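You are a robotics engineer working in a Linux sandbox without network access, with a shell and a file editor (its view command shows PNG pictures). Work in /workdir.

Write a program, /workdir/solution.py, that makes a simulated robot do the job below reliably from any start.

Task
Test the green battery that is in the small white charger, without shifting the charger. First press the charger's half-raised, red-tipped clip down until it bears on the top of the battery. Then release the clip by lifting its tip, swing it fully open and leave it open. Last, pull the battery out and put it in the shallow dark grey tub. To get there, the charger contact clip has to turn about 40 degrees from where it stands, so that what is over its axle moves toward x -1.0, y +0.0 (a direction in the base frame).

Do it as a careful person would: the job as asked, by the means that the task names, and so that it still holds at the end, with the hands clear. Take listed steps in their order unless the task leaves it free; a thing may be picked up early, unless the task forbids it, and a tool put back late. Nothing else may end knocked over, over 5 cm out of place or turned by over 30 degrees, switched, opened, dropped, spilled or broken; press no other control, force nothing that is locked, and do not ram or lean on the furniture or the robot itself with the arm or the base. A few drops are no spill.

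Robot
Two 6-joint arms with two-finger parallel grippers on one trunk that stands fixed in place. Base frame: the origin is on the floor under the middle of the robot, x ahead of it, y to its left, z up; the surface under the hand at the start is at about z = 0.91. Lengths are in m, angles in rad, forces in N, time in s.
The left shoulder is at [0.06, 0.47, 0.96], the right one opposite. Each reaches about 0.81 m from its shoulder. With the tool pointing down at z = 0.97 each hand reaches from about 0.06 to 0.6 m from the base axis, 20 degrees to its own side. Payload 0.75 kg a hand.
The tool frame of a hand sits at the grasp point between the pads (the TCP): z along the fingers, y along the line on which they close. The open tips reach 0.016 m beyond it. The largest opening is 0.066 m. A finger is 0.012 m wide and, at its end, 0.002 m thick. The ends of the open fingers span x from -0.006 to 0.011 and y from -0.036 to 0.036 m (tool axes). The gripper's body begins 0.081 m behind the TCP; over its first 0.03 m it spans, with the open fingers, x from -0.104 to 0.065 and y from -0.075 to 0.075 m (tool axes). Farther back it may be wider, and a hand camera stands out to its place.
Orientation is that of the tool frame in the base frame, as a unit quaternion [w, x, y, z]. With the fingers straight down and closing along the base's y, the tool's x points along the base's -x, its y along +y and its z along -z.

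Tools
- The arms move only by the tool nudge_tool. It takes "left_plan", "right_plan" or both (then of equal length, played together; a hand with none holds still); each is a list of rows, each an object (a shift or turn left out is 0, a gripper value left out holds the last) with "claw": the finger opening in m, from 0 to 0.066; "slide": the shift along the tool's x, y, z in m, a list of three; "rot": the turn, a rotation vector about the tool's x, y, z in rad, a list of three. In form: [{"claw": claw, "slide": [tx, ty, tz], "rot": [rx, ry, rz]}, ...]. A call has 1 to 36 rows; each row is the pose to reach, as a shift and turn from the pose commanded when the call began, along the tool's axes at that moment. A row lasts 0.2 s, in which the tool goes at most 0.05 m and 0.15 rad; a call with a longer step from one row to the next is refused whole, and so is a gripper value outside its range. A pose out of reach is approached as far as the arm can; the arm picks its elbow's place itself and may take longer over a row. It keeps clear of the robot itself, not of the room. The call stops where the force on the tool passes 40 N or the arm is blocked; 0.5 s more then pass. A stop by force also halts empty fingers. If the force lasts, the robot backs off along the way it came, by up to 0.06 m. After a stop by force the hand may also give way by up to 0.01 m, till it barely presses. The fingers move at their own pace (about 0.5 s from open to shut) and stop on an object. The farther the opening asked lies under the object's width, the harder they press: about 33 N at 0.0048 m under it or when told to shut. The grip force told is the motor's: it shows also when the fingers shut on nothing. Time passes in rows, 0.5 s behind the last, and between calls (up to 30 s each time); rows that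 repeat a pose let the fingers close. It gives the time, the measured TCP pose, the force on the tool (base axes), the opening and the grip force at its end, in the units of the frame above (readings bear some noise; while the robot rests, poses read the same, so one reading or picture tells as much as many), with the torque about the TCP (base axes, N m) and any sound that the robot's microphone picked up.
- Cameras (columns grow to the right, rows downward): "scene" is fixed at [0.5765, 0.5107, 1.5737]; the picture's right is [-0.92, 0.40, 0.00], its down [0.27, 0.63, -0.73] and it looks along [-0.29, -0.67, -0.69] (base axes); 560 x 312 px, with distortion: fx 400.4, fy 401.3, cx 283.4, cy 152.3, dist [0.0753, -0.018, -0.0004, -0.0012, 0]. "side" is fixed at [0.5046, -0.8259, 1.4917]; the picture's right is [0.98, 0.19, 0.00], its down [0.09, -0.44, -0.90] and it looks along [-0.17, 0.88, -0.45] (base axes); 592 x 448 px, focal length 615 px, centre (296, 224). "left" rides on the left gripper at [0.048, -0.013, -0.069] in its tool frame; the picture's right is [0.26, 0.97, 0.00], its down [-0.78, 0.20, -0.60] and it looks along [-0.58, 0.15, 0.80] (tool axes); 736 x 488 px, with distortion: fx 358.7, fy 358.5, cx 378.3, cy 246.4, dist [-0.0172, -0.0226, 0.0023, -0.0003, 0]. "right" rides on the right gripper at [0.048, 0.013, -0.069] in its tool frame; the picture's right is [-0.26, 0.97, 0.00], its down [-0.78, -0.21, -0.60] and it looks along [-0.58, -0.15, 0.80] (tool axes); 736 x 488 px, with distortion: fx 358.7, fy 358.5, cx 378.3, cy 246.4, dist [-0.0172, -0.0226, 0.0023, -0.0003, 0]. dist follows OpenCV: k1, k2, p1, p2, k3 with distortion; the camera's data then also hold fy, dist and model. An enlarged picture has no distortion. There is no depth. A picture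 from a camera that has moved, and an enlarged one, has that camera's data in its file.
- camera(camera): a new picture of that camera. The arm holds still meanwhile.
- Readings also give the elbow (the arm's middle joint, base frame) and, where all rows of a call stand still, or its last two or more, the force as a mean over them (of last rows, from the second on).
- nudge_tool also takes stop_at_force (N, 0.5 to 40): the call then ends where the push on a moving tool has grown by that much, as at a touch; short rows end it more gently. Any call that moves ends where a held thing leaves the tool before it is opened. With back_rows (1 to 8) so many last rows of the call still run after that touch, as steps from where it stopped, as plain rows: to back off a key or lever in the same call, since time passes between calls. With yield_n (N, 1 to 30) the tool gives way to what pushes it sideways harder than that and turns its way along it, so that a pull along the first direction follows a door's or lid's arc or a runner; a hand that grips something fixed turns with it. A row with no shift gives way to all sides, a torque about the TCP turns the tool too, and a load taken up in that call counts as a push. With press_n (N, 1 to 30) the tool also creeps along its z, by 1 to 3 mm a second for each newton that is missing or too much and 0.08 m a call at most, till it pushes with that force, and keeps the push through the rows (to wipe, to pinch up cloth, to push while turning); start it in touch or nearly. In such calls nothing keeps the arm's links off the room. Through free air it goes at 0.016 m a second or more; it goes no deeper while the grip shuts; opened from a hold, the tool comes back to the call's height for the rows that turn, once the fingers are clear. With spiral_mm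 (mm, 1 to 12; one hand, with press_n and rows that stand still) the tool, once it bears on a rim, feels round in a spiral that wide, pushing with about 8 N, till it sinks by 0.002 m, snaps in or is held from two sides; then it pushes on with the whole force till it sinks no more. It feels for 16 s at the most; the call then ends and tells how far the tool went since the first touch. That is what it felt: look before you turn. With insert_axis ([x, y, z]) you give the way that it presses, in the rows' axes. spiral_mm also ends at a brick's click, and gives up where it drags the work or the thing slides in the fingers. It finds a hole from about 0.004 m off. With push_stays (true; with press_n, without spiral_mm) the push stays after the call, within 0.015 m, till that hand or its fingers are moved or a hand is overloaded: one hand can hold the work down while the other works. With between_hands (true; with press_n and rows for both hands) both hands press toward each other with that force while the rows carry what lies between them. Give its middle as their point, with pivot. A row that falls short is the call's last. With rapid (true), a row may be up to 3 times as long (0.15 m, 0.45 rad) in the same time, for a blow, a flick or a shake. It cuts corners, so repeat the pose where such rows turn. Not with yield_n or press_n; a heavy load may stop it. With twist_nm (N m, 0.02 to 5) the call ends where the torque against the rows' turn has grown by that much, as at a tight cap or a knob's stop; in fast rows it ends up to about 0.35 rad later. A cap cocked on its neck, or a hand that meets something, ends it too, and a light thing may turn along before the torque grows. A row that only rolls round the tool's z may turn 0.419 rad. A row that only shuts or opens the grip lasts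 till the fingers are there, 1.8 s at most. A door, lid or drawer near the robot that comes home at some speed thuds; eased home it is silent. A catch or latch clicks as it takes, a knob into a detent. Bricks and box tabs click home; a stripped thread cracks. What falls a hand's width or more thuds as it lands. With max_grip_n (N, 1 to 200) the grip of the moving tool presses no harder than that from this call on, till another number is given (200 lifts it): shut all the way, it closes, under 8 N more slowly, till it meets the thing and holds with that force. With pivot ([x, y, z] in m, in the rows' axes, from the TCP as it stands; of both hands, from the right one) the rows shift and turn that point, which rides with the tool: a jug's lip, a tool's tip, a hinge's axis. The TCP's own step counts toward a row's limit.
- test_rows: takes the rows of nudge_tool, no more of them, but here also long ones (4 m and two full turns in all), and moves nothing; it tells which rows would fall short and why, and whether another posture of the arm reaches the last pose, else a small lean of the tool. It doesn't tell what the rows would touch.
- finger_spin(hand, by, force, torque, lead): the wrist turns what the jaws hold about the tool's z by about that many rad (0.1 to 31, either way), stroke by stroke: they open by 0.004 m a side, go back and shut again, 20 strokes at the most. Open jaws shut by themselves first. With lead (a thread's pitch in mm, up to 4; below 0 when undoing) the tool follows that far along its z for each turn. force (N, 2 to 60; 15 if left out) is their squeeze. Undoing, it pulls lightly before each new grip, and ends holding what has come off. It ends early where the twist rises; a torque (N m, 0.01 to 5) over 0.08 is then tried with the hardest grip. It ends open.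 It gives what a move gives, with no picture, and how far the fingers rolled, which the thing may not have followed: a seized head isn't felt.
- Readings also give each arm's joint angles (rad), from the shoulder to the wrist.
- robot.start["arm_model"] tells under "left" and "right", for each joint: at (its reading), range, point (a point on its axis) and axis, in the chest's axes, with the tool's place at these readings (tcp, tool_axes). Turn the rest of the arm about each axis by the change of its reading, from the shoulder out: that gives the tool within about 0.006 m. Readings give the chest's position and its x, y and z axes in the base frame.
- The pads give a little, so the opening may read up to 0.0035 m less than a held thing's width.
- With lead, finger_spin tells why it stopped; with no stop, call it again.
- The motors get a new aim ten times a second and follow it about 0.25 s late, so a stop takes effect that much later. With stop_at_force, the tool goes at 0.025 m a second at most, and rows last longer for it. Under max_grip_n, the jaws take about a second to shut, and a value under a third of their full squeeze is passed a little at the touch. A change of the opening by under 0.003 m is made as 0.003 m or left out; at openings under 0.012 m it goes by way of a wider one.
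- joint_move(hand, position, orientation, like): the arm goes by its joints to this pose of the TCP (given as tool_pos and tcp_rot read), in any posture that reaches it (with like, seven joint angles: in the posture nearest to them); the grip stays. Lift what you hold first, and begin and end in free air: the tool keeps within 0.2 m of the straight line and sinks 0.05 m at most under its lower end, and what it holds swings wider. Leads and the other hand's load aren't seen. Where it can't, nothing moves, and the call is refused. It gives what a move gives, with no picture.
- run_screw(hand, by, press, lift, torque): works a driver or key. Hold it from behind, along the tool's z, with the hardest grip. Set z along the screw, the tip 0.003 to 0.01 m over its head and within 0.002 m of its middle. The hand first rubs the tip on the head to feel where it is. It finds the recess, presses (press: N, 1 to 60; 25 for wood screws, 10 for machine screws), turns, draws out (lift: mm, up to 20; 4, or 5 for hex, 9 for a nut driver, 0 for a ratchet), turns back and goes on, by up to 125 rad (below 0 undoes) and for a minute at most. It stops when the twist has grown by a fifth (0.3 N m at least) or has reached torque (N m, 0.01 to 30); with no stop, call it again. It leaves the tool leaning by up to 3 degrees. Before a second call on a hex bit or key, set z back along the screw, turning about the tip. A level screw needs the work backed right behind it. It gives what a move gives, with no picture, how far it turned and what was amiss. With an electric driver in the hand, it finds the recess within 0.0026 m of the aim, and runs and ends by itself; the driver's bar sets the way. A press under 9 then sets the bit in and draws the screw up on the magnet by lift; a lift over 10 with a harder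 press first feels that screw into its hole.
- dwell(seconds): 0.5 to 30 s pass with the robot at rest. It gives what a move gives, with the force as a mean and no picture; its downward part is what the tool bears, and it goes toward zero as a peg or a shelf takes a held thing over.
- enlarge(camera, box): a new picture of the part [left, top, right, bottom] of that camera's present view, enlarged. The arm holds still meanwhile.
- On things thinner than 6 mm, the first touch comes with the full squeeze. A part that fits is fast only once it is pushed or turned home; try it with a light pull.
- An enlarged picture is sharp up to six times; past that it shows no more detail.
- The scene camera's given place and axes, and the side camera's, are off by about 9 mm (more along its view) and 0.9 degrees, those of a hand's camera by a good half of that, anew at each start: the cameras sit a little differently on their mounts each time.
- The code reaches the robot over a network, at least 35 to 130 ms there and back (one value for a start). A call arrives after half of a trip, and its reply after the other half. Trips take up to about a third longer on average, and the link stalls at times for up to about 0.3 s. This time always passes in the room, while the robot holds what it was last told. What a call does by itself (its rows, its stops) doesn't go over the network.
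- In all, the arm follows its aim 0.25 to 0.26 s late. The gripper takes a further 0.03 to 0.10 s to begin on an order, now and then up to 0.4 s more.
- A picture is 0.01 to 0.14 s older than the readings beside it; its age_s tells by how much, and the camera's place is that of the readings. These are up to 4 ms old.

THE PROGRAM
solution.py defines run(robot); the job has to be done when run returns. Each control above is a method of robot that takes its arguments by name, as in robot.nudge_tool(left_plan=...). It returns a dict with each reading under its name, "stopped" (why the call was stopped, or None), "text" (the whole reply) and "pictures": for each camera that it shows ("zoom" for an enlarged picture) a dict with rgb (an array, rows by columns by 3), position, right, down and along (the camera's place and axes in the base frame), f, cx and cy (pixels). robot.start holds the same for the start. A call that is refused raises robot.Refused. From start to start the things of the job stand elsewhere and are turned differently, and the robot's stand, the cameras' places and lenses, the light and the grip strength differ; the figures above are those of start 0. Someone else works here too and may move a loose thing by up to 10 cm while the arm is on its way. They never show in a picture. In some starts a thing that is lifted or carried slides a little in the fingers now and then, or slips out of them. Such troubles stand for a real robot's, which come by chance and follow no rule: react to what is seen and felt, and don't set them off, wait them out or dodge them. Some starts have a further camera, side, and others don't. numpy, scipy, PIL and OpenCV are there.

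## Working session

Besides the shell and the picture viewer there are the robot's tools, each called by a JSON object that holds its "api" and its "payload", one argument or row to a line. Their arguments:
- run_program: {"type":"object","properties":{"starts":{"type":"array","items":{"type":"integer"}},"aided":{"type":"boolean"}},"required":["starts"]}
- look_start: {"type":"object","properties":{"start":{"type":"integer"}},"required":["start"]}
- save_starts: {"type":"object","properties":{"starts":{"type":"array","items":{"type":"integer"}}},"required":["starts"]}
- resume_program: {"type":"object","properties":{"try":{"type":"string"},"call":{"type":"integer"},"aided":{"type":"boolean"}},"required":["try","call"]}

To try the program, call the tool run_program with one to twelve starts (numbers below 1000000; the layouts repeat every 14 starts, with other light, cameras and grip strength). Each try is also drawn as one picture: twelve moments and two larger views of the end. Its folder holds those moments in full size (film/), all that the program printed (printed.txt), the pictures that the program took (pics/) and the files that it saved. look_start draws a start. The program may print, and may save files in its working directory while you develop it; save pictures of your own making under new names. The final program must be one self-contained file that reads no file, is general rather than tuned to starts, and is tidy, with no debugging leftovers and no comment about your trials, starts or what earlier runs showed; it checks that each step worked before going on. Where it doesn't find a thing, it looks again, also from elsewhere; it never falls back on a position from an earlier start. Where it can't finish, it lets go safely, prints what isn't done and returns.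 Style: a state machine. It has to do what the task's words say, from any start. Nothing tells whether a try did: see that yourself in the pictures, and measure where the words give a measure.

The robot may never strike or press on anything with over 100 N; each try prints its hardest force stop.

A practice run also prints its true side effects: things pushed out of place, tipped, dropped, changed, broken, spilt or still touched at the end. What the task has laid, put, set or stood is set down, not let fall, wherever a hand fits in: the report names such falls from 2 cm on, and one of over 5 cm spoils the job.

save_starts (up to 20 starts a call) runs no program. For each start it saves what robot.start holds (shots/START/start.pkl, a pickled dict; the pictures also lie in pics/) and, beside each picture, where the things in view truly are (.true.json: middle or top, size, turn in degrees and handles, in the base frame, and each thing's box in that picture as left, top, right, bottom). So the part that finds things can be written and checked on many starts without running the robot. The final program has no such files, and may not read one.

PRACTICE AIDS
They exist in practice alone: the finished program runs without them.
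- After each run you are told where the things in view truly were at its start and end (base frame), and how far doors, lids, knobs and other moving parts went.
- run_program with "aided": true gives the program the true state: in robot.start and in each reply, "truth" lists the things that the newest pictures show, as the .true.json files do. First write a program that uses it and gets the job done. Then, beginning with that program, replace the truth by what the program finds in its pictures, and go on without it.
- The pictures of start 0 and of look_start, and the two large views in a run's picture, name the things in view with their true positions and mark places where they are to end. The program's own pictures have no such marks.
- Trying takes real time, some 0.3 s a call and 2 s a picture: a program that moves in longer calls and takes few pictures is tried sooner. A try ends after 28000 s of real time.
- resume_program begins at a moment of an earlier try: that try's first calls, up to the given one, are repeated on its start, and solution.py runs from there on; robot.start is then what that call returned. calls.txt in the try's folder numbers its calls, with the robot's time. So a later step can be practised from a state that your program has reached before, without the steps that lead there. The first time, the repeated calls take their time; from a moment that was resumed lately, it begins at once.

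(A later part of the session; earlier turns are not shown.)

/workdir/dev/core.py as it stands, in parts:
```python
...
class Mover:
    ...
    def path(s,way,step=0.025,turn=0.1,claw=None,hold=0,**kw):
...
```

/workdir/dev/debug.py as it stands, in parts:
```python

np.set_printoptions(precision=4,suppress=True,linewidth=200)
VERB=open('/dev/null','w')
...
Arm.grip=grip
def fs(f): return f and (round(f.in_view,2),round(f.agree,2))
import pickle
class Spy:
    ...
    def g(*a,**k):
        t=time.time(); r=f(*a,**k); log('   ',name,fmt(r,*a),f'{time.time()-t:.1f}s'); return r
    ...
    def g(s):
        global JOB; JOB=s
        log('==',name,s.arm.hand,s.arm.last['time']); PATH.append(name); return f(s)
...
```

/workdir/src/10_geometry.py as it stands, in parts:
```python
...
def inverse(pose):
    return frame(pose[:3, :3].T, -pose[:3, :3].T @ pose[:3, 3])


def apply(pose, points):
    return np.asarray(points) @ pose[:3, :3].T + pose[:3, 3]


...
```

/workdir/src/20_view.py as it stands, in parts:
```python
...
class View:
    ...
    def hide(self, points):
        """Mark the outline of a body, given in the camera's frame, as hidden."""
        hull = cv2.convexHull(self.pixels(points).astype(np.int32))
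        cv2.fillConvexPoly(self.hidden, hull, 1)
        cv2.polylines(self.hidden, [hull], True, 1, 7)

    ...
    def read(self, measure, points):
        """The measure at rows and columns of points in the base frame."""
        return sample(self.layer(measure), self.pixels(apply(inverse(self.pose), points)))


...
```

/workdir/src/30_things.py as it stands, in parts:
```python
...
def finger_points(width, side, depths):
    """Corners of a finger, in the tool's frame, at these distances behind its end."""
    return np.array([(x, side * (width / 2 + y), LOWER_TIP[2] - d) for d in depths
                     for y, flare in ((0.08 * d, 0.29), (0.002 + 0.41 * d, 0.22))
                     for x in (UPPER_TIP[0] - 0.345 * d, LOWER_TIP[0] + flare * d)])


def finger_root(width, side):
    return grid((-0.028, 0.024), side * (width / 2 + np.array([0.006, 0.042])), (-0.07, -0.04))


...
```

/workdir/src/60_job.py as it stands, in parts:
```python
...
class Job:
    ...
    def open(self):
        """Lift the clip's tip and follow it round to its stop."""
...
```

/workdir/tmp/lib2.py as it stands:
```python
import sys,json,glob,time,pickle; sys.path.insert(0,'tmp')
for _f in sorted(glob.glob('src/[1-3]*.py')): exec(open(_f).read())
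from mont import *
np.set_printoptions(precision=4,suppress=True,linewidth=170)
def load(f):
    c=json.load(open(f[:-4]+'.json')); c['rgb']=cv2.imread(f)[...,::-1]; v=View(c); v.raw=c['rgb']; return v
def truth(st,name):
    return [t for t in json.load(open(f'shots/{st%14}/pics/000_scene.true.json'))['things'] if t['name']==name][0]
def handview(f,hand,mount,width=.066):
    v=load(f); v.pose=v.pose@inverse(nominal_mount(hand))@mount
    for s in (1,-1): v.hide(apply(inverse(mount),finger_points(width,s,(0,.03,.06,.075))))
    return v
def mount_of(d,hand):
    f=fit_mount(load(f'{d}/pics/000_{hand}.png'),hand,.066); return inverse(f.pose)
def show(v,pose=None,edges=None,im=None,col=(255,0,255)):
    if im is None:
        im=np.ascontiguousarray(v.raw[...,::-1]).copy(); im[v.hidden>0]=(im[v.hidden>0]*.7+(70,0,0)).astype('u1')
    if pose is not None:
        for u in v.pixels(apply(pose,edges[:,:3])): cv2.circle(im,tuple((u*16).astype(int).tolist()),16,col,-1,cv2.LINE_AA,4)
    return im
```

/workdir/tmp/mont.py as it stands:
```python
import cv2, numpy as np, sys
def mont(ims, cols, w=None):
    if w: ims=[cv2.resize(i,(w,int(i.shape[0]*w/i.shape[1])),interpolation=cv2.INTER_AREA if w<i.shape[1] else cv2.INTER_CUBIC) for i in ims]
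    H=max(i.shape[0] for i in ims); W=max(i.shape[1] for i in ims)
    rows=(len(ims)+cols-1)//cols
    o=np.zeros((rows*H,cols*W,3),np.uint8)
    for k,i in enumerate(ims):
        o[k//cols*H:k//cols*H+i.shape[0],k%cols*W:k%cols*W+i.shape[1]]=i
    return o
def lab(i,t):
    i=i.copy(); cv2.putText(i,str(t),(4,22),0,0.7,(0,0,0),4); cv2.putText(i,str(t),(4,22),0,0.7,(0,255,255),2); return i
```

```bash
cd /workdir; ls runs/013_start0 | head -50; cut -c1-210 runs/013_start0/log.txt | sed 's/  */ /g' | head -150
```

```text
calls.txt
film
film.png
log.txt
pics
printed.txt
solution.py
v000_left.pkl
v000_right.pkl
v003_left.pkl
v005_left.pkl
v007_left.pkl
v013_left.pkl
v019_left.pkl
v021_left.pkl
v034_left.pkl
v038_left.pkl
v052_left.pkl
v056_right.pkl
v059_left.pkl
v062_right.pkl
v064_right.pkl
v067_right.pkl
v078_right.pkl
v080_right.pkl
v086_right.pkl
v088_right.pkl
v094_right.pkl
v096_right.pkl
v102_right.pkl
v104_right.pkl
v110_right.pkl
v112_right.pkl
== survey left 0.0
 find_charger None 0.0s
 find_charger None 0.1s
 find_charger (np.float64(1.0), np.float64(0.94)) 0.0s
 find_charger None 0.0s
 find_tub [((np.float64(1.0), np.float64(0.98)), array([ 0.498, -0.102, 0.906]))] 0.6s
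 find_tub [((np.float64(1.0), np.float64(0.7)), array([ 0.499, -0.106, 0.917]))] 0.9s
 find_tub [] 0.5s
 find_tub [] 0.4s
== approach left 0.0
 l t 6.3 9 to [0.448 0.167 1.056] err [-0.7 -1.3 1. ] F [0.9, -2.3, 7.5] w 0.066 
 pic 3 left (clip,45.0) (tery,[0.538,0.16,0.955],0,90.0) (rger,[0.525,0.16,0.949],0,-90.0) (tub*,[0.506,-0.104,0.914],None,-14.0)
 find_charger (np.float64(1.0), np.float64(0.87)) 0.0s
 located [0.5391 0.1539 0.9265] yaw -1.5 rise -2.7 lean [-2.5 2.6 0. ]
 l t 8.9 7 to [0.394 0.158 1.009] err [ 0.1 -0.3 0.4] F [2.8, -1.2, 6.1] w 0.066 
 pic 5 left (clip,45.0) (tery,[0.538,0.16,0.955],0,90.0) (rger,[0.525,0.16,0.949],0,-90.0) (tub*,[0.506,-0.104,0.914],None,-14.0)
 track_charger (np.float64(1.0), np.float64(0.91)) 0.1s
 located [0.5362 0.1413 0.9265] yaw -2.8 rise -7.5 lean [-1.6 2.3 0. ]
 clip_angle 47.2 0.1s
 l t 11.0 4 to [0.446 0.146 0.994] err [-0.2 0.5 -2. ] F [-9.3, 10.8, 0.0] w 0.066 
 pic 7 left (clip,45.0) (tery,[0.538,0.16,0.955],0,90.0) (rger,[0.525,0.16,0.949],0,-90.0) (tub*,[0.506,-0.104,0.914],None,-14.0)
 track_charger (np.float64(1.0), np.float64(0.72)) 0.0s
 located [0.536 0.1436 0.9265] yaw -2.8 rise -6.5 lean [-2. 2.1 0. ]
 clip_angle 47.0 0.1s
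 located [0.536 0.1472 0.9265] yaw -0.5 rise -6.5 lean [-2. 2. 2.3]
== press left 11.0
 l t 13.9 8 to [0.52 0.147 1.078] err [-1.2 1.6 -0.8] F [-12.9, 14.6, -5.7] w 0.0039 
 l t 15.7 4 to [0.529 0.147 1.052] err [ 0.1 -0.2 -1.2] F [1.5, -2.7, 6.8] w 0.0039 
 l t 19.1 12 to [0.499 0.148 1.01 ] err [ 0.5 -1.4 0.2] F [1.7, -1.8, 6.9] w 0.0039 
 l t 21.4 6 to [0.446 0.148 0.993] err [-0.2 -0.8 0.2] F [10.6, -13.2, -1.8] w 0.0039 
 grip 0.066 0.0658 0.1
 pic 13 left (clip,0.1) (tery,[0.538,0.16,0.955],0,90.0) (rger,[0.525,0.16,0.949],0,-90.0) (tub*,[0.506,-0.104,0.914],None,-14.0)
 track_charger (np.float64(1.0), np.float64(0.79)) 0.0s
 located [0.5359 0.1472 0.9265] yaw -0.7 rise -6.6 lean [-2. 2.3 2.3]
 clip_angle 0.2 0.1s
== open left 23.1
 l t 24.7 2 to [0.467 0.148 0.977] err [-0.7 -1.4 0.2] F [-10.6, 11.3, 1.0] w 0.0029 
 l t 27.0 6 to [0.492 0.148 0.977] err [ 1. -0.6 1. ] F [-11.1, 11.3, -0.3] w 0.0029 
 l t 32.8 24 to [0.547 0.147 1.041] err [-0.5 0.6 -1.4] F [-13.2, 10.8, -1.3] w 0.0029 
 l t 35.1 6 to [0.476 0.148 1.023] err [0.3 1.4 1.4] F [12.9, -13.3, -0.9] w 0.0029 
 l t 37.5 7 to [0.45 0.198 1.018] err [-0.3 0.4 -1.1] F [11.3, -12.4, 0.0] w 0.066 
 pic 19 left (clip,98.9) (tery,[0.538,0.16,0.955],0,90.0) (rger,[0.525,0.16,0.949],0,-90.0) (tub*,[0.506,-0.104,0.914],None,-14.0)
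 track_charger (np.float64(0.74), np.float64(0.81)) 0.1s
 located [0.5266 0.15 0.9265] yaw 1.1 rise -2.2 lean [-3.9 3.4 2.3]
 clip_angle 105.3 0.1s
 l t 40.2 7 to [0.437 0.148 0.989] err [-0.6 -0.3 -0. ] F [-5.9, 12.7, -0.6] w 0.066 
 pic 21 left (clip,98.9) (tery,[0.538,0.16,0.955],0,90.0) (rger,[0.525,0.16,0.949],0,-90.0) (tub*,[0.506,-0.104,0.914],None,-14.0)
 track_charger (np.float64(1.0), np.float64(0.77)) 0.1s
 located [0.5365 0.1462 0.9265] yaw -0.4 rise -6.7 lean [-2.4 2.2 2.3]
 clip_angle 92.4 0.1s
== pull left 40.2
 l t 42.5 5 to [0.501 0.146 0.983] err [ 0.6 -1. -1.1] F [-10.9, 11.4, -0.7] w 0.0299 
 l t 43.7 1 to [0.501 0.146 0.983] err [-0.1 -0.7 -2.2] F [12.7, -14.2, -2.2] w 0.0299 
 l t 44.9 1 to [0.501 0.146 0.983] err [-0.5 -0. 1.4] F [2.3, -1.3, -8.1] w 0.0299 
 l t 47.4 7 to [0.532 0.146 0.979] err [-0.3 -1.4 -0.3] F [-12.1, 12.6, 0.3] w 0.0299 
 grip 0.0 0.0127 32.7
 l t 51.5 8 to [0.532 0.146 1.009] err [ 0.1 2. -2. ] F [0.0, 0.8, -9.4] w 0.0127 
 l t 53.7 6 to [0.477 0.147 1.008] err [-0.4 0.2 -1.2] F [12.2, -13.8, -1.9] w 0.0127 
== carry left 53.7
 pic 29 scene (clip,98.9) (tery,[0.481,0.159,0.982],1,89.0) (rger,[0.525,0.158,0.949],0,-90.0) (tub*,[0.506,-0.104,0.914],None,-14.0)
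 pic 30 side (clip,98.9) (tery,[0.481,0.159,0.982],1,89.0) (rger,[0.525,0.158,0.949],0,-90.0) (tub*,[0.506,-0.104,0.914],None,-14.0)
 find_tub [((np.float64(1.0), np.float64(0.98)), array([ 0.498, -0.101, 0.907]))] 0.4s
 find_tub [((np.float64(1.0), np.float64(0.7)), array([ 0.499, -0.106, 0.917]))] 0.4s
 plan None
== relay left 53.7
 pic 31 scene (clip,98.9) (tery,[0.48,0.159,0.982],1,89.0) (rger,[0.525,0.158,0.949],0,-90.0) (tub*,[0.506,-0.104,0.914],None,-14.0)
 pic 32 side (clip,98.9) (tery,[0.48,0.159,0.982],1,89.0) (rger,[0.525,0.158,0.949],0,-90.0) (tub*,[0.506,-0.104,0.914],None,-14.0)
 plan (array([0.389, 0.046, 0.925]), 'z', array([-0.29, -0.49, -0.82]), 'x', array([-0.41, -0.71, 0.57]), 'lift', np.float64(3.6), 'cost', np.float64(1.3), 'open', 0.021, 'str', 0.86)
 l t 63.5 21 to [0.405 0.073 1.005] err [ 1.2 3.3 -1.9] F [-18.7, 14.8, -6.2] w 0.0127 
 pic 34 left (clip,98.9) (tery,[0.399,0.061,1.008],90,149.0) (rger,[0.525,0.158,0.949],0,-90.0) (tub*,[0.506,-0.104,0.914],None,-14.0)
 find_held (array([12. , 0. , 16.7]), np.float64(27.0), '') 0.4s
 plan (array([0.389, 0.046, 0.926]), 'z', array([-0.23, -0.39, -0.89]), 'x', array([-0.45, -0.77, 0.45]), 'lift', np.float64(0.0), 'cost', np.float64(-4.3), 'open', 0.021, 'str', 0.87)
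 l t 66.0 4 to [0.389 0.046 0.963] err [ 4. -0.4 -1.7] F [-15.1, 13.4, -3.3] w 0.0127 
 l t 67.3 1 to [0.389 0.046 0.963] err [-1.9 2.5 -0.3] F [14.3, -13.9, -0.9] w 0.0127 
 l t 68.7 1 to [0.389 0.046 0.963] err [-0.8 0.8 -0.8] F [-16.1, 15.6, -3.9] w 0.0127 
 pic 38 left (clip,98.9) (tery,[0.381,0.032,0.963],82,148.0) (rger,[0.525,0.158,0.949],0,-90.0) (tub*,[0.506,-0.104,0.914],None,-14.0)
 find_held (array([10.5, 0. , 17.3]), np.float64(34.2), '') 0.5s
 plan (array([0.389, 0.046, 0.925]), 'z', array([-0.28, -0.49, -0.83]), 'x', array([-0.41, -0.72, 0.56]), 'lift', np.float64(0.0), 'cost', np.float64(-4.3), 'open', 0.021, 'str', 0.86)
 l t 70.8 2 to [0.389 0.046 0.962] err [0.7 1.5 0.8] F [20.5, -18.4, 1.1] w 0.0127 
 l t 72.6 4 to [0.389 0.046 0.944] err [-0.5 0.5 -1.3] F [4.3, -1.8, 5.8] w 0.0127 
 l t 73.8 1 to [0.389 0.046 0.941] err [-0.2 0. -1.8] F [0.2, 1.2, 3.6] w 0.0127 
 l t 75.0 1 to [0.389 0.046 0.938] err [ 0.3 -0.2 -1. ] F [0.7, -1.0, 5.8] w 0.0127 
 l t 76.3 1 to [0.389 0.046 0.935] err [ 0.3 -0.3 0.5] F [16.0, -15.1, -1.5] w 0.0127 
 l t 77.7 2 to [0.389 0.046 0.932] err [ 0.3 -0.1 -1.1] F [3.6, -3.7, 6.4] w 0.0127 
 l t 79.0 1 to [0.389 0.046 0.929] err [-1.1 -0.8 -3.5] F [-10.2, 9.1, -0.3] w 0.0127 
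 l t 80.2 1 to [0.389 0.046 0.926] err [ 0.1 -0.6 -0.1] F [15.3, -13.0, -1.3] w 0.0127 
 l t 81.4 1 to [0.389 0.046 0.923] err [ 0.9 -1. 2.2] F [16.3, -15.2, 0.0] w 0.0127 
 l t 82.9 2 to [0.389 0.046 0.92 ] err [ 1. -0.9 -1.8] F [0.2, -0.9, 5.4] w 0.0127 
 grip 0.021 0.0208 0.1
 l t 86.9 8 to [0.389 0.046 0.962] err [-0.6 -1.3 0.1] F [-0.6, 0.3, -8.9] w 0.0208 
 l t 88.8 4 to [0.404 0.072 1.006] err [ 0.6 -0.3 1.9] F [1.4, -0.7, -8.4] w 0.066 
 pic 52 left (clip,98.9) (tery,[0.382,0.03,0.917],90,149.0) (rger,[0.525,0.158,0.949],0,-90.0) (tub*,[0.506,-0.104,0.914],None,-14.0)
 find_battery [((np.float64(1.0), np.float64(0.75)), array([0.371, 0.017, 0.885]), -0.99)] 0.0s
 located [0.3712 0.0171 0.9343] yaw 92.1 rise 42.3 lean [-2.4 2.2 2.3]
== pick left 88.8
 l t 94.8 16 to [0.28 0.35 1.118] err [ 0.5 -0.1 2. ] F [9.8, -7.0, 7.2] w 0.066 
 plan (array([0.367, 0.017, 0.941]), 'z', array([ 0.77, 0. , -0.64]), 'x', array([-0.64, -0. , -0.77]), 'lift', np.float64(0.0), 'cost', np.float64(5.8), 'open', 0.032, 'str', 0.86)
 r t 101.1 22 to [0.295 0.017 0.991] err [-0.5 -0.4 -2.1] F [-3.4, -17.8, -1.3] w 0.066 
 pic 56 right (clip,98.9) (tery,[0.382,0.03,0.917],90,149.0) (rger,[0.525,0.158,0.949],0,-90.0) (tub*,[0.506,-0.104,0.914],None,-14.0)
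 find_battery [] 0.0s
== recover right 101.1
 r t 105.7 17 to [ 0.28 -0.35 1.16] err [-1.2 -1.7 1.9] F [9.9, 6.6, 8.1] w 0.066 
 l t 108.9 11 to [0.245 0.112 1.044] err [-1.2 0.1 -1.4] F [-0.9, 1.4, 4.5] w 0.066 
 pic 59 left (clip,98.9) (tery,[0.382,0.03,0.917],90,149.0) (rger,[0.525,0.158,0.949],0,-90.0) (tub*,[0.506,-0.104,0.914],None,-14.0)
 find_battery [((np.float64(0.95), np.float64(0.76)), array([ 0.407, -0.009, 0.935]), 0.08)] 0.1s
== pick left 108.9
 l t 114.0 11 to [0.28 0.35 1.118] err [-0.7 0. 2.3] F [2.4, -2.8, -6.6] w 0.066 
 plan (array([ 0.407, -0.01 , 0.928]), 'z', array([ 0.17, 0.39, -0.91]), 'x', array([-0.37, -0.83, -0.42]), 'lift', np.float64(2.4), 'cost', np.float64(5.8), 'open', 0.032, 'str', 0.85)
 r t 118.0 15 to [ 0.388 -0.05 1.001] err [-1. -1.3 -1.1] F [-10.2, -12.2, -2.8] w 0.066 
 pic 62 right (clip,98.9) (tery,[0.382,0.03,0.917],90,149.0) (rger,[0.525,0.158,0.949],0,-90.0) (tub*,[0.506,-0.104,0.914],None,-14.0)
 find_battery [((np.float64(1.0), np.float64(0.94)), array([0.383, 0.025, 0.908]), 0.04)] 0.0s
 located [0.3834 0.0251 0.917 ] yaw -120.4 rise 8.9 lean [0. 0. 0.]
 plan (array([0.383, 0.024, 0.928]), 'z', array([ 0.21, 0.36, -0.91]), 'x', array([-0.46, -0.78, -0.42]), 'lift', np.float64(2.4), 'cost', np.float64(4.5), 'open', 0.032, 'str', 0.87)
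 r t 120.6 7 to [0.383 0.024 0.949] err [ 0.4 0.4 -1. ] F [-11.2, -17.2, -2.1] w 0.066 
 pic 64 right (clip,98.9) (tery,[0.411,0.091,0.917],90,150.0) (rger,[0.525,0.158,0.949],0,-90.0) (tub*,[0.506,-0.104,0.914],None,-14.0)
 find_battery [((np.float64(1.0), np.float64(0.92)), array([0.42 , 0.099, 0.913]), -0.04)] 0.0s
 located [0.4199 0.0992 0.917 ] yaw -120.1 rise 12.6 lean [0. 0. 0.]
 plan (array([0.418, 0.096, 0.927]), 'z', array([ 0.32, 0.56, -0.77]), 'x', array([-0.38, -0.66, -0.64]), 'lift', np.float64(2.3), 'cost', np.float64(7.1), 'open', 0.032, 'str', 0.92)
 r t 123.0 6 to [0.418 0.096 0.945] err [-1.6 0.8 -4.3] F [-11.5, -19.0, -1.6] w 0.066 
 r t 124.2 1 to [0.418 0.096 0.945] err [ 0.6 0.5 -0.3] F [14.6, 23.7, -0.3] w 0.066 
 pic 67 right (clip,98.9) (tery,[0.411,0.091,0.917],90,150.0) (rger,[0.525,0.158,0.949],0,-90.0) (tub*,[0.506,-0.104,0.914],None,-14.0)
 find_battery [((np.float64(1.0), np.float64(0.78)), array([0.421, 0.101, 0.918]), -0.01)] 0.0s
 located [0.4208 0.1009 0.917 ] yaw -118.8 rise 11.3 lean [0. 0. 0.]
 plan (array([0.419, 0.098, 0.927]), 'z', array([ 0.31, 0.56, -0.77]), 'x', array([-0.37, -0.67, -0.64]), 'lift', np.float64(2.3), 'cost', np.float64(6.6), 'open', 0.032, 'str', 0.92)
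 r t 125.6 1 to [0.419 0.098 0.946] err [-0.9 -0. -1. ] F [-15.0, -21.5, -2.1] w 0.066 
 grip 0.032 0.032 0.1
 r t 129.1 5 to [0.419 0.098 0.922] err [1. 0.1 3.4] F [3.5, 5.0, 9.4] w 0.032 
 r t 130.7 3 to [0.419 0.098 0.919] err [1.4 0.6 6.3] F [1.4, 3.0, 10.0] w 0.032 
 r t 131.9 1 to [0.421 0.099 0.926] err [ 1.1 -0.7 -0.1] F [1.3, 1.5, -7.8] w 0.032 
 grip 0.0 0.0122 33.0
 r t 135.2 4 to [0.419 0.098 0.946] err [ 1.6 -1. -0.7] F [0.3, -1.8, -8.9] w 0.0122 
== carry right 135.2
 pic 75 scene (clip,98.9) (tery,[0.413,0.087,0.936],91,150.0) (rger,[0.525,0.158,0.949],0,-90.0) (tub*,[0.506,-0.104,0.914],None,-14.0)
 pic 76 side (clip,98.9) (tery,[0.413,0.087,0.936],91,150.0) (rger,[0.525,0.158,0.949],0,-90.0) (tub*,[0.506,-0.104,0.914],None,-14.0)
 find_tub [((np.float64(1.0), np.float64(0.98)), array([ 0.498, -0.101, 0.908]))] 0.4s
 find_tub [((np.float64(1.0), np.float64(0.92)), array([ 0.499, -0.107, 0.919]))] 0.4s
 plan (array([ 0.497, -0.098, 0.943]), 'z', array([ 0.65, -0.04, -0.76]), 'x', array([-0.76, 0.04, -0.65]), 'lift', np.float64(0.0), 'cost', np.float64(-2.9), 'open', 0.021, 'str', 0.83)
 r t 140.3 14 to [ 0.432 -0.095 0.978] err [-0.3 -0.4 2.4] F [1.6, 1.5, 4.8] w 0.0122 
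 pic 78 right (clip,98.9) (tery,[0.412,-0.091,0.963],94,88.0) (rger,[0.525,0.158,0.949],0,-90.0) (tub*,[0.506,-0.104,0.914],None,-14.0)
 find_held (array([22. , -0. , 4.1]), np.float64(-58.8), '') 0.3s
 track_tub None 0.0s
 find_tub [] 0.2s
 r t 144.1 10 to [ 0.416 -0.168 1.075] err [1.5 0.4 0.2] F [0.0, 0.9, -8.8] w 0.0122 
 pic 80 right (clip,98.9) (tery,[0.402,-0.173,1.069],110,136.0) (rger,[0.525,0.158,0.949],0,-90.0) (tub*,[0.506,-0.104,0.914],None,-14.0)
 find_held (array([19.6, -0. , 4.6]), np.float64(-51.4), '') 0.3s
 find_tub [] 0.3s
 pic 81 scene (clip,98.9) (tery,[0.402,-0.173,1.069],110,136.0) (rger,[0.525,0.158,0.949],0,-90.0) (tub*,[0.506,-0.104,0.914],None,-14.0)
 pic 82 side (clip,98.9) (tery,[0.402,-0.173,1.069],110,136.0) (rger,[0.525,0.158,0.949],0,-90.0) (tub*,[0.506,-0.104,0.914],None,-14.0)
 find_tub [((np.float64(1.0), np.float64(1.0)), array([ 0.498, -0.102, 0.907]))] 0.4s
 find_tub [((np.float64(1.0), np.float64(0.7)), array([ 0.499, -0.106, 0.917]))] 0.4s
```

```bash
cd /workdir; cat > tmp/lib3.py <<'EOF'
import sys,os; sys.path.insert(0,'tmp')
from lib2 import *
for _f in sorted(glob.glob('src/[4-6]*.py')): exec(open(_f).read())
def rv(run,n):
    """view n of a run, with its saved state"""
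    f=glob.glob(f'runs/{run}/v{n:03d}_*.pkl')[0]; hand=f.split('_')[-1][:-4]; S=pickle.load(open(f,'rb'))
    v=load(f'runs/{run}/pics/{n:03d}_{hand}.png'); v.pose=S['pose']; S['hand']=hand
    for side in (1,-1):
        for part in (finger_points(S['width'],side,(0,.03,.06,.075)),finger_root(S['width'],side)): v.hide(apply(inverse(S['mount']),part))
    return v,S
def pics(run): return sorted(int(os.path.basename(f)[1:4]) for f in glob.glob(f'runs/{run}/v*.pkl') if 'v000' not in f)
EOF
cat > tmp/v.py <<'EOF'
import sys; sys.path.insert(0,'tmp')
from lib3 import *
run=sys.argv[1]; ns=[int(a) for a in sys.argv[2:]] or pics(run)
cv2.imwrite('tmp/a.png',mont([lab(show(rv(run,n)[0]),n) for n in ns],3 if len(ns)<10 else 4,500 if len(ns)<10 else 380))
EOF
sed -i 's/(round(f.in_view,2),round(f.agree,2))/(round(float(f.in_view),2),round(float(f.agree),2))/' dev/debug.py
sed -i "s/^np.set_printoptions(precision=4,suppress=True,linewidth=200)/np.set_printoptions(precision=4,suppress=True,linewidth=200,legacy='1.25')/" dev/debug.py
python3 tmp/v.py 013_start0 19 34 38 52 56 59 67 78 80
```

```text
Traceback (most recent call last):
  File "/workdir/tmp/v.py", line 4, in <module>
    cv2.imwrite('tmp/a.png',mont([lab(show(rv(run,n)[0]),n) for n in ns],3 if len(ns)<10 else 4,500 if len(ns)<10 else 380))
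                                           ~~^^^^^^^
  File "/workdir/tmp/lib3.py", line 7, in rv
    v=load(f'runs/{run}/pics/{n:03d}_{hand}.png'); v.pose=S['pose']; S['hand']=hand
  File "/workdir/tmp/lib2.py", line 6, in load
    c=json.load(open(f[:-4]+'.json')); c['rgb']=cv2.imread(f)[...,::-1]; v=View(c); v.raw=c['rgb']; return v
                ~~~~^^^^^^^^^^^^^^^^
FileNotFoundError: [Errno 2] No such file or directory: 'runs/013_start0/pics/019_left.json'
```

View /workdir/tmp/a.png

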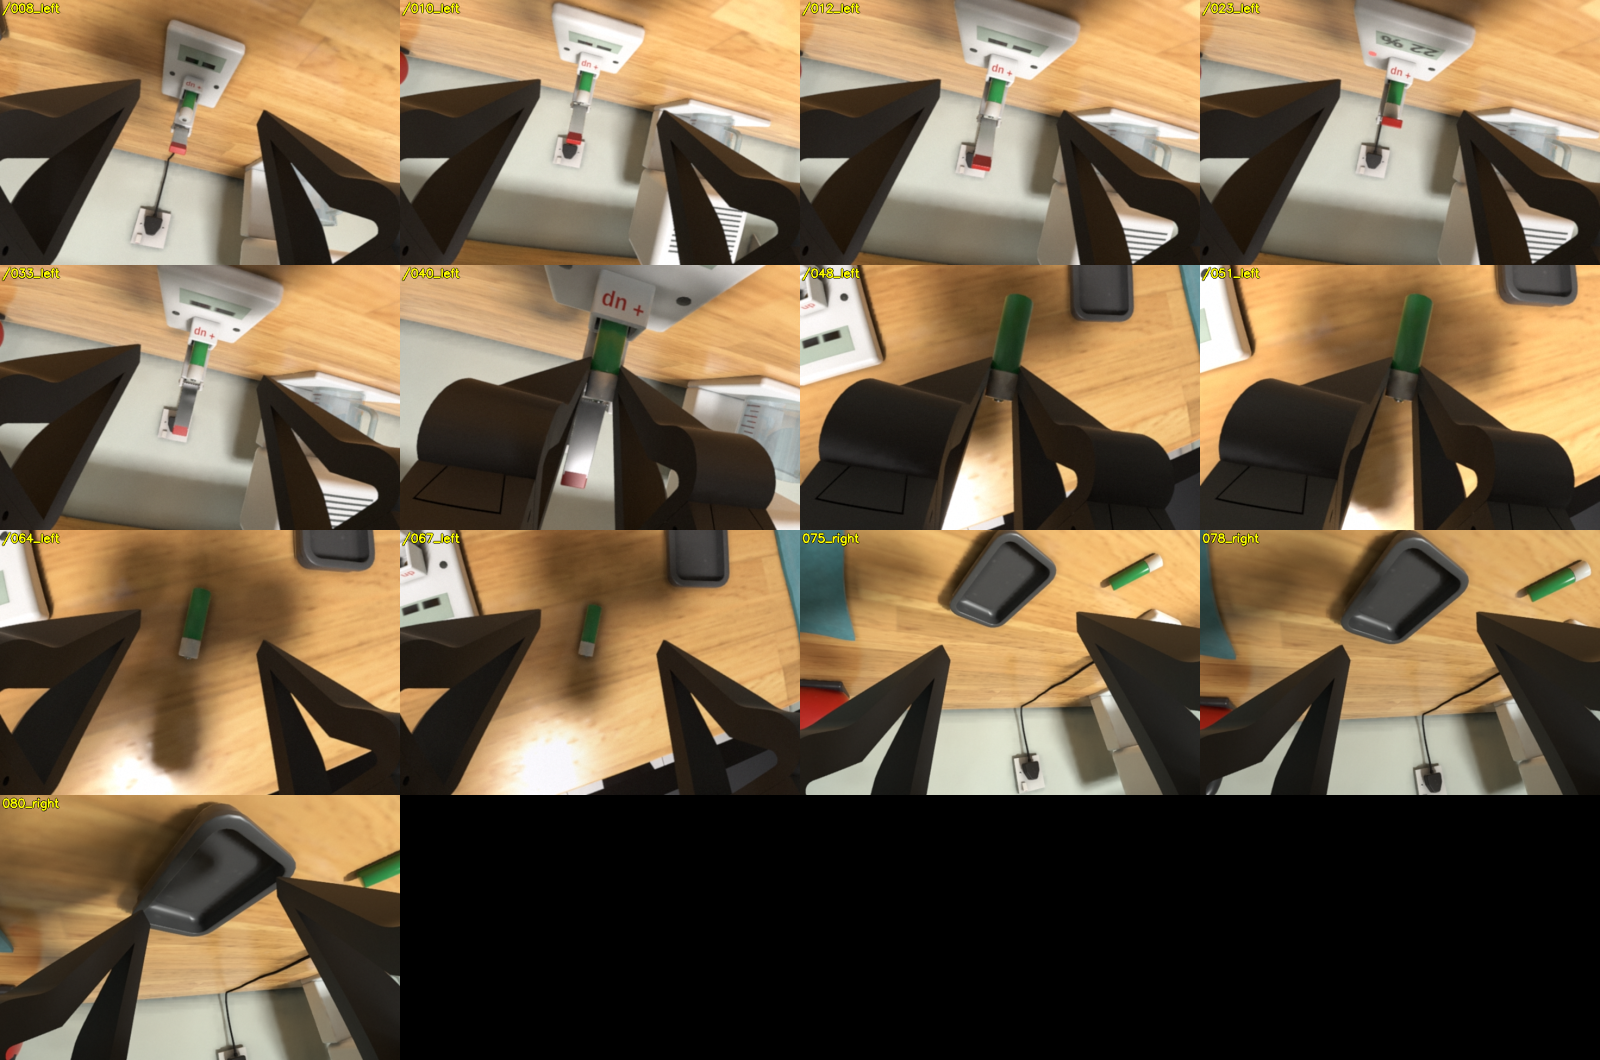

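```bash
cd /workdir; ls runs/013_start0/pics | grep png | tr '\n' ' '; head -12 runs/013_start0/calls.txt; cat runs/013_start0/pics/00[1-9]_left.json | head -c 600
```

```text
000_left.png 000_right.png 000_scene.png 000_side.png 004_left.png 006_left.png 008_left.png 016_left.png 024_left.png 027_left.png 037_scene.png 038_side.png 039_scene.png 040_side.png 043_left.png 048_left.png 065_left.png 071_right.png 075_left.png 079_right.png 081_right.png 084_right.png 094_scene.png 095_side.png 097_right.png 100_right.png 101_scene.png 102_side.png 103_scene.png 104_side.png 106_right.png 109_right.png 110_scene.png 111_side.png 112_scene.png 113_side.png 115_right.png 118_right.png 119_scene.png 120_side.png 121_scene.png 122_side.png 124_right.png 126_right.png 127_scene.png 128_side.png 129_scene.png 130_side.png 132_right.png 134_right.png 135_scene.png 136_side.png 1 3.5 s joint_move
2 6.3 s nudge_tool
3 6.4 s camera
4 8.9 s nudge_tool
5 9.0 s camera
6 11.0 s nudge_tool
7 11.2 s camera
8 13.9 s nudge_tool
9 15.7 s nudge_tool
10 19.1 s nudge_tool
11 21.4 s nudge_tool
12 23.1 s nudge_tool
{"position": [0.3706, 0.1545, 1.0935], "right": [-0.2175, 0.9675, -0.1288], "down": [0.3773, 0.2051, 0.9031], "along": [0.9002, 0.1478, -0.4096], "f": 358.7, "cx": 378.3, "cy": 246.4, "fy": 358.5, "dist": [-0.0172, -0.0226, 0.0023, -0.0003, 0], "model": "radial", "age_s": 0.034}{"position": [0.3087, 0.1481, 1.0058], "right": [-0.1107, 0.9781, -0.1765], "down": [-0.0837, 0.1678, 0.9822], "along": [0.9903, 0.1235, 0.0632], "f": 358.7, "cx": 378.3, "cy": 246.4, "fy": 358.5, "dist": [-0.0172, -0.0226, 0.0023, -0.0003, 0], "model": "radial", "age_s": 0.021}{"position": [0.3605, 0.1383, 0.9889], "ri
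```

```bash
cd /workdir; python3 - <<'EOF'
p='tmp/lib3.py'; s=open(p).read()
s=s.replace("v=load(f'runs/{run}/pics/{n:03d}_{hand}.png');","v=load(sorted(g for g in glob.glob(f'runs/{run}/pics/*.png') if g.endswith(('left.png','right.png')) and '/000_' not in g)[pics(run).index(n)]);")
open(p,'w').write(s)
EOF
python3 tmp/v.py 013_start0 19 34 38 52 56 59 67 78 80
```

```text
(no output)
```

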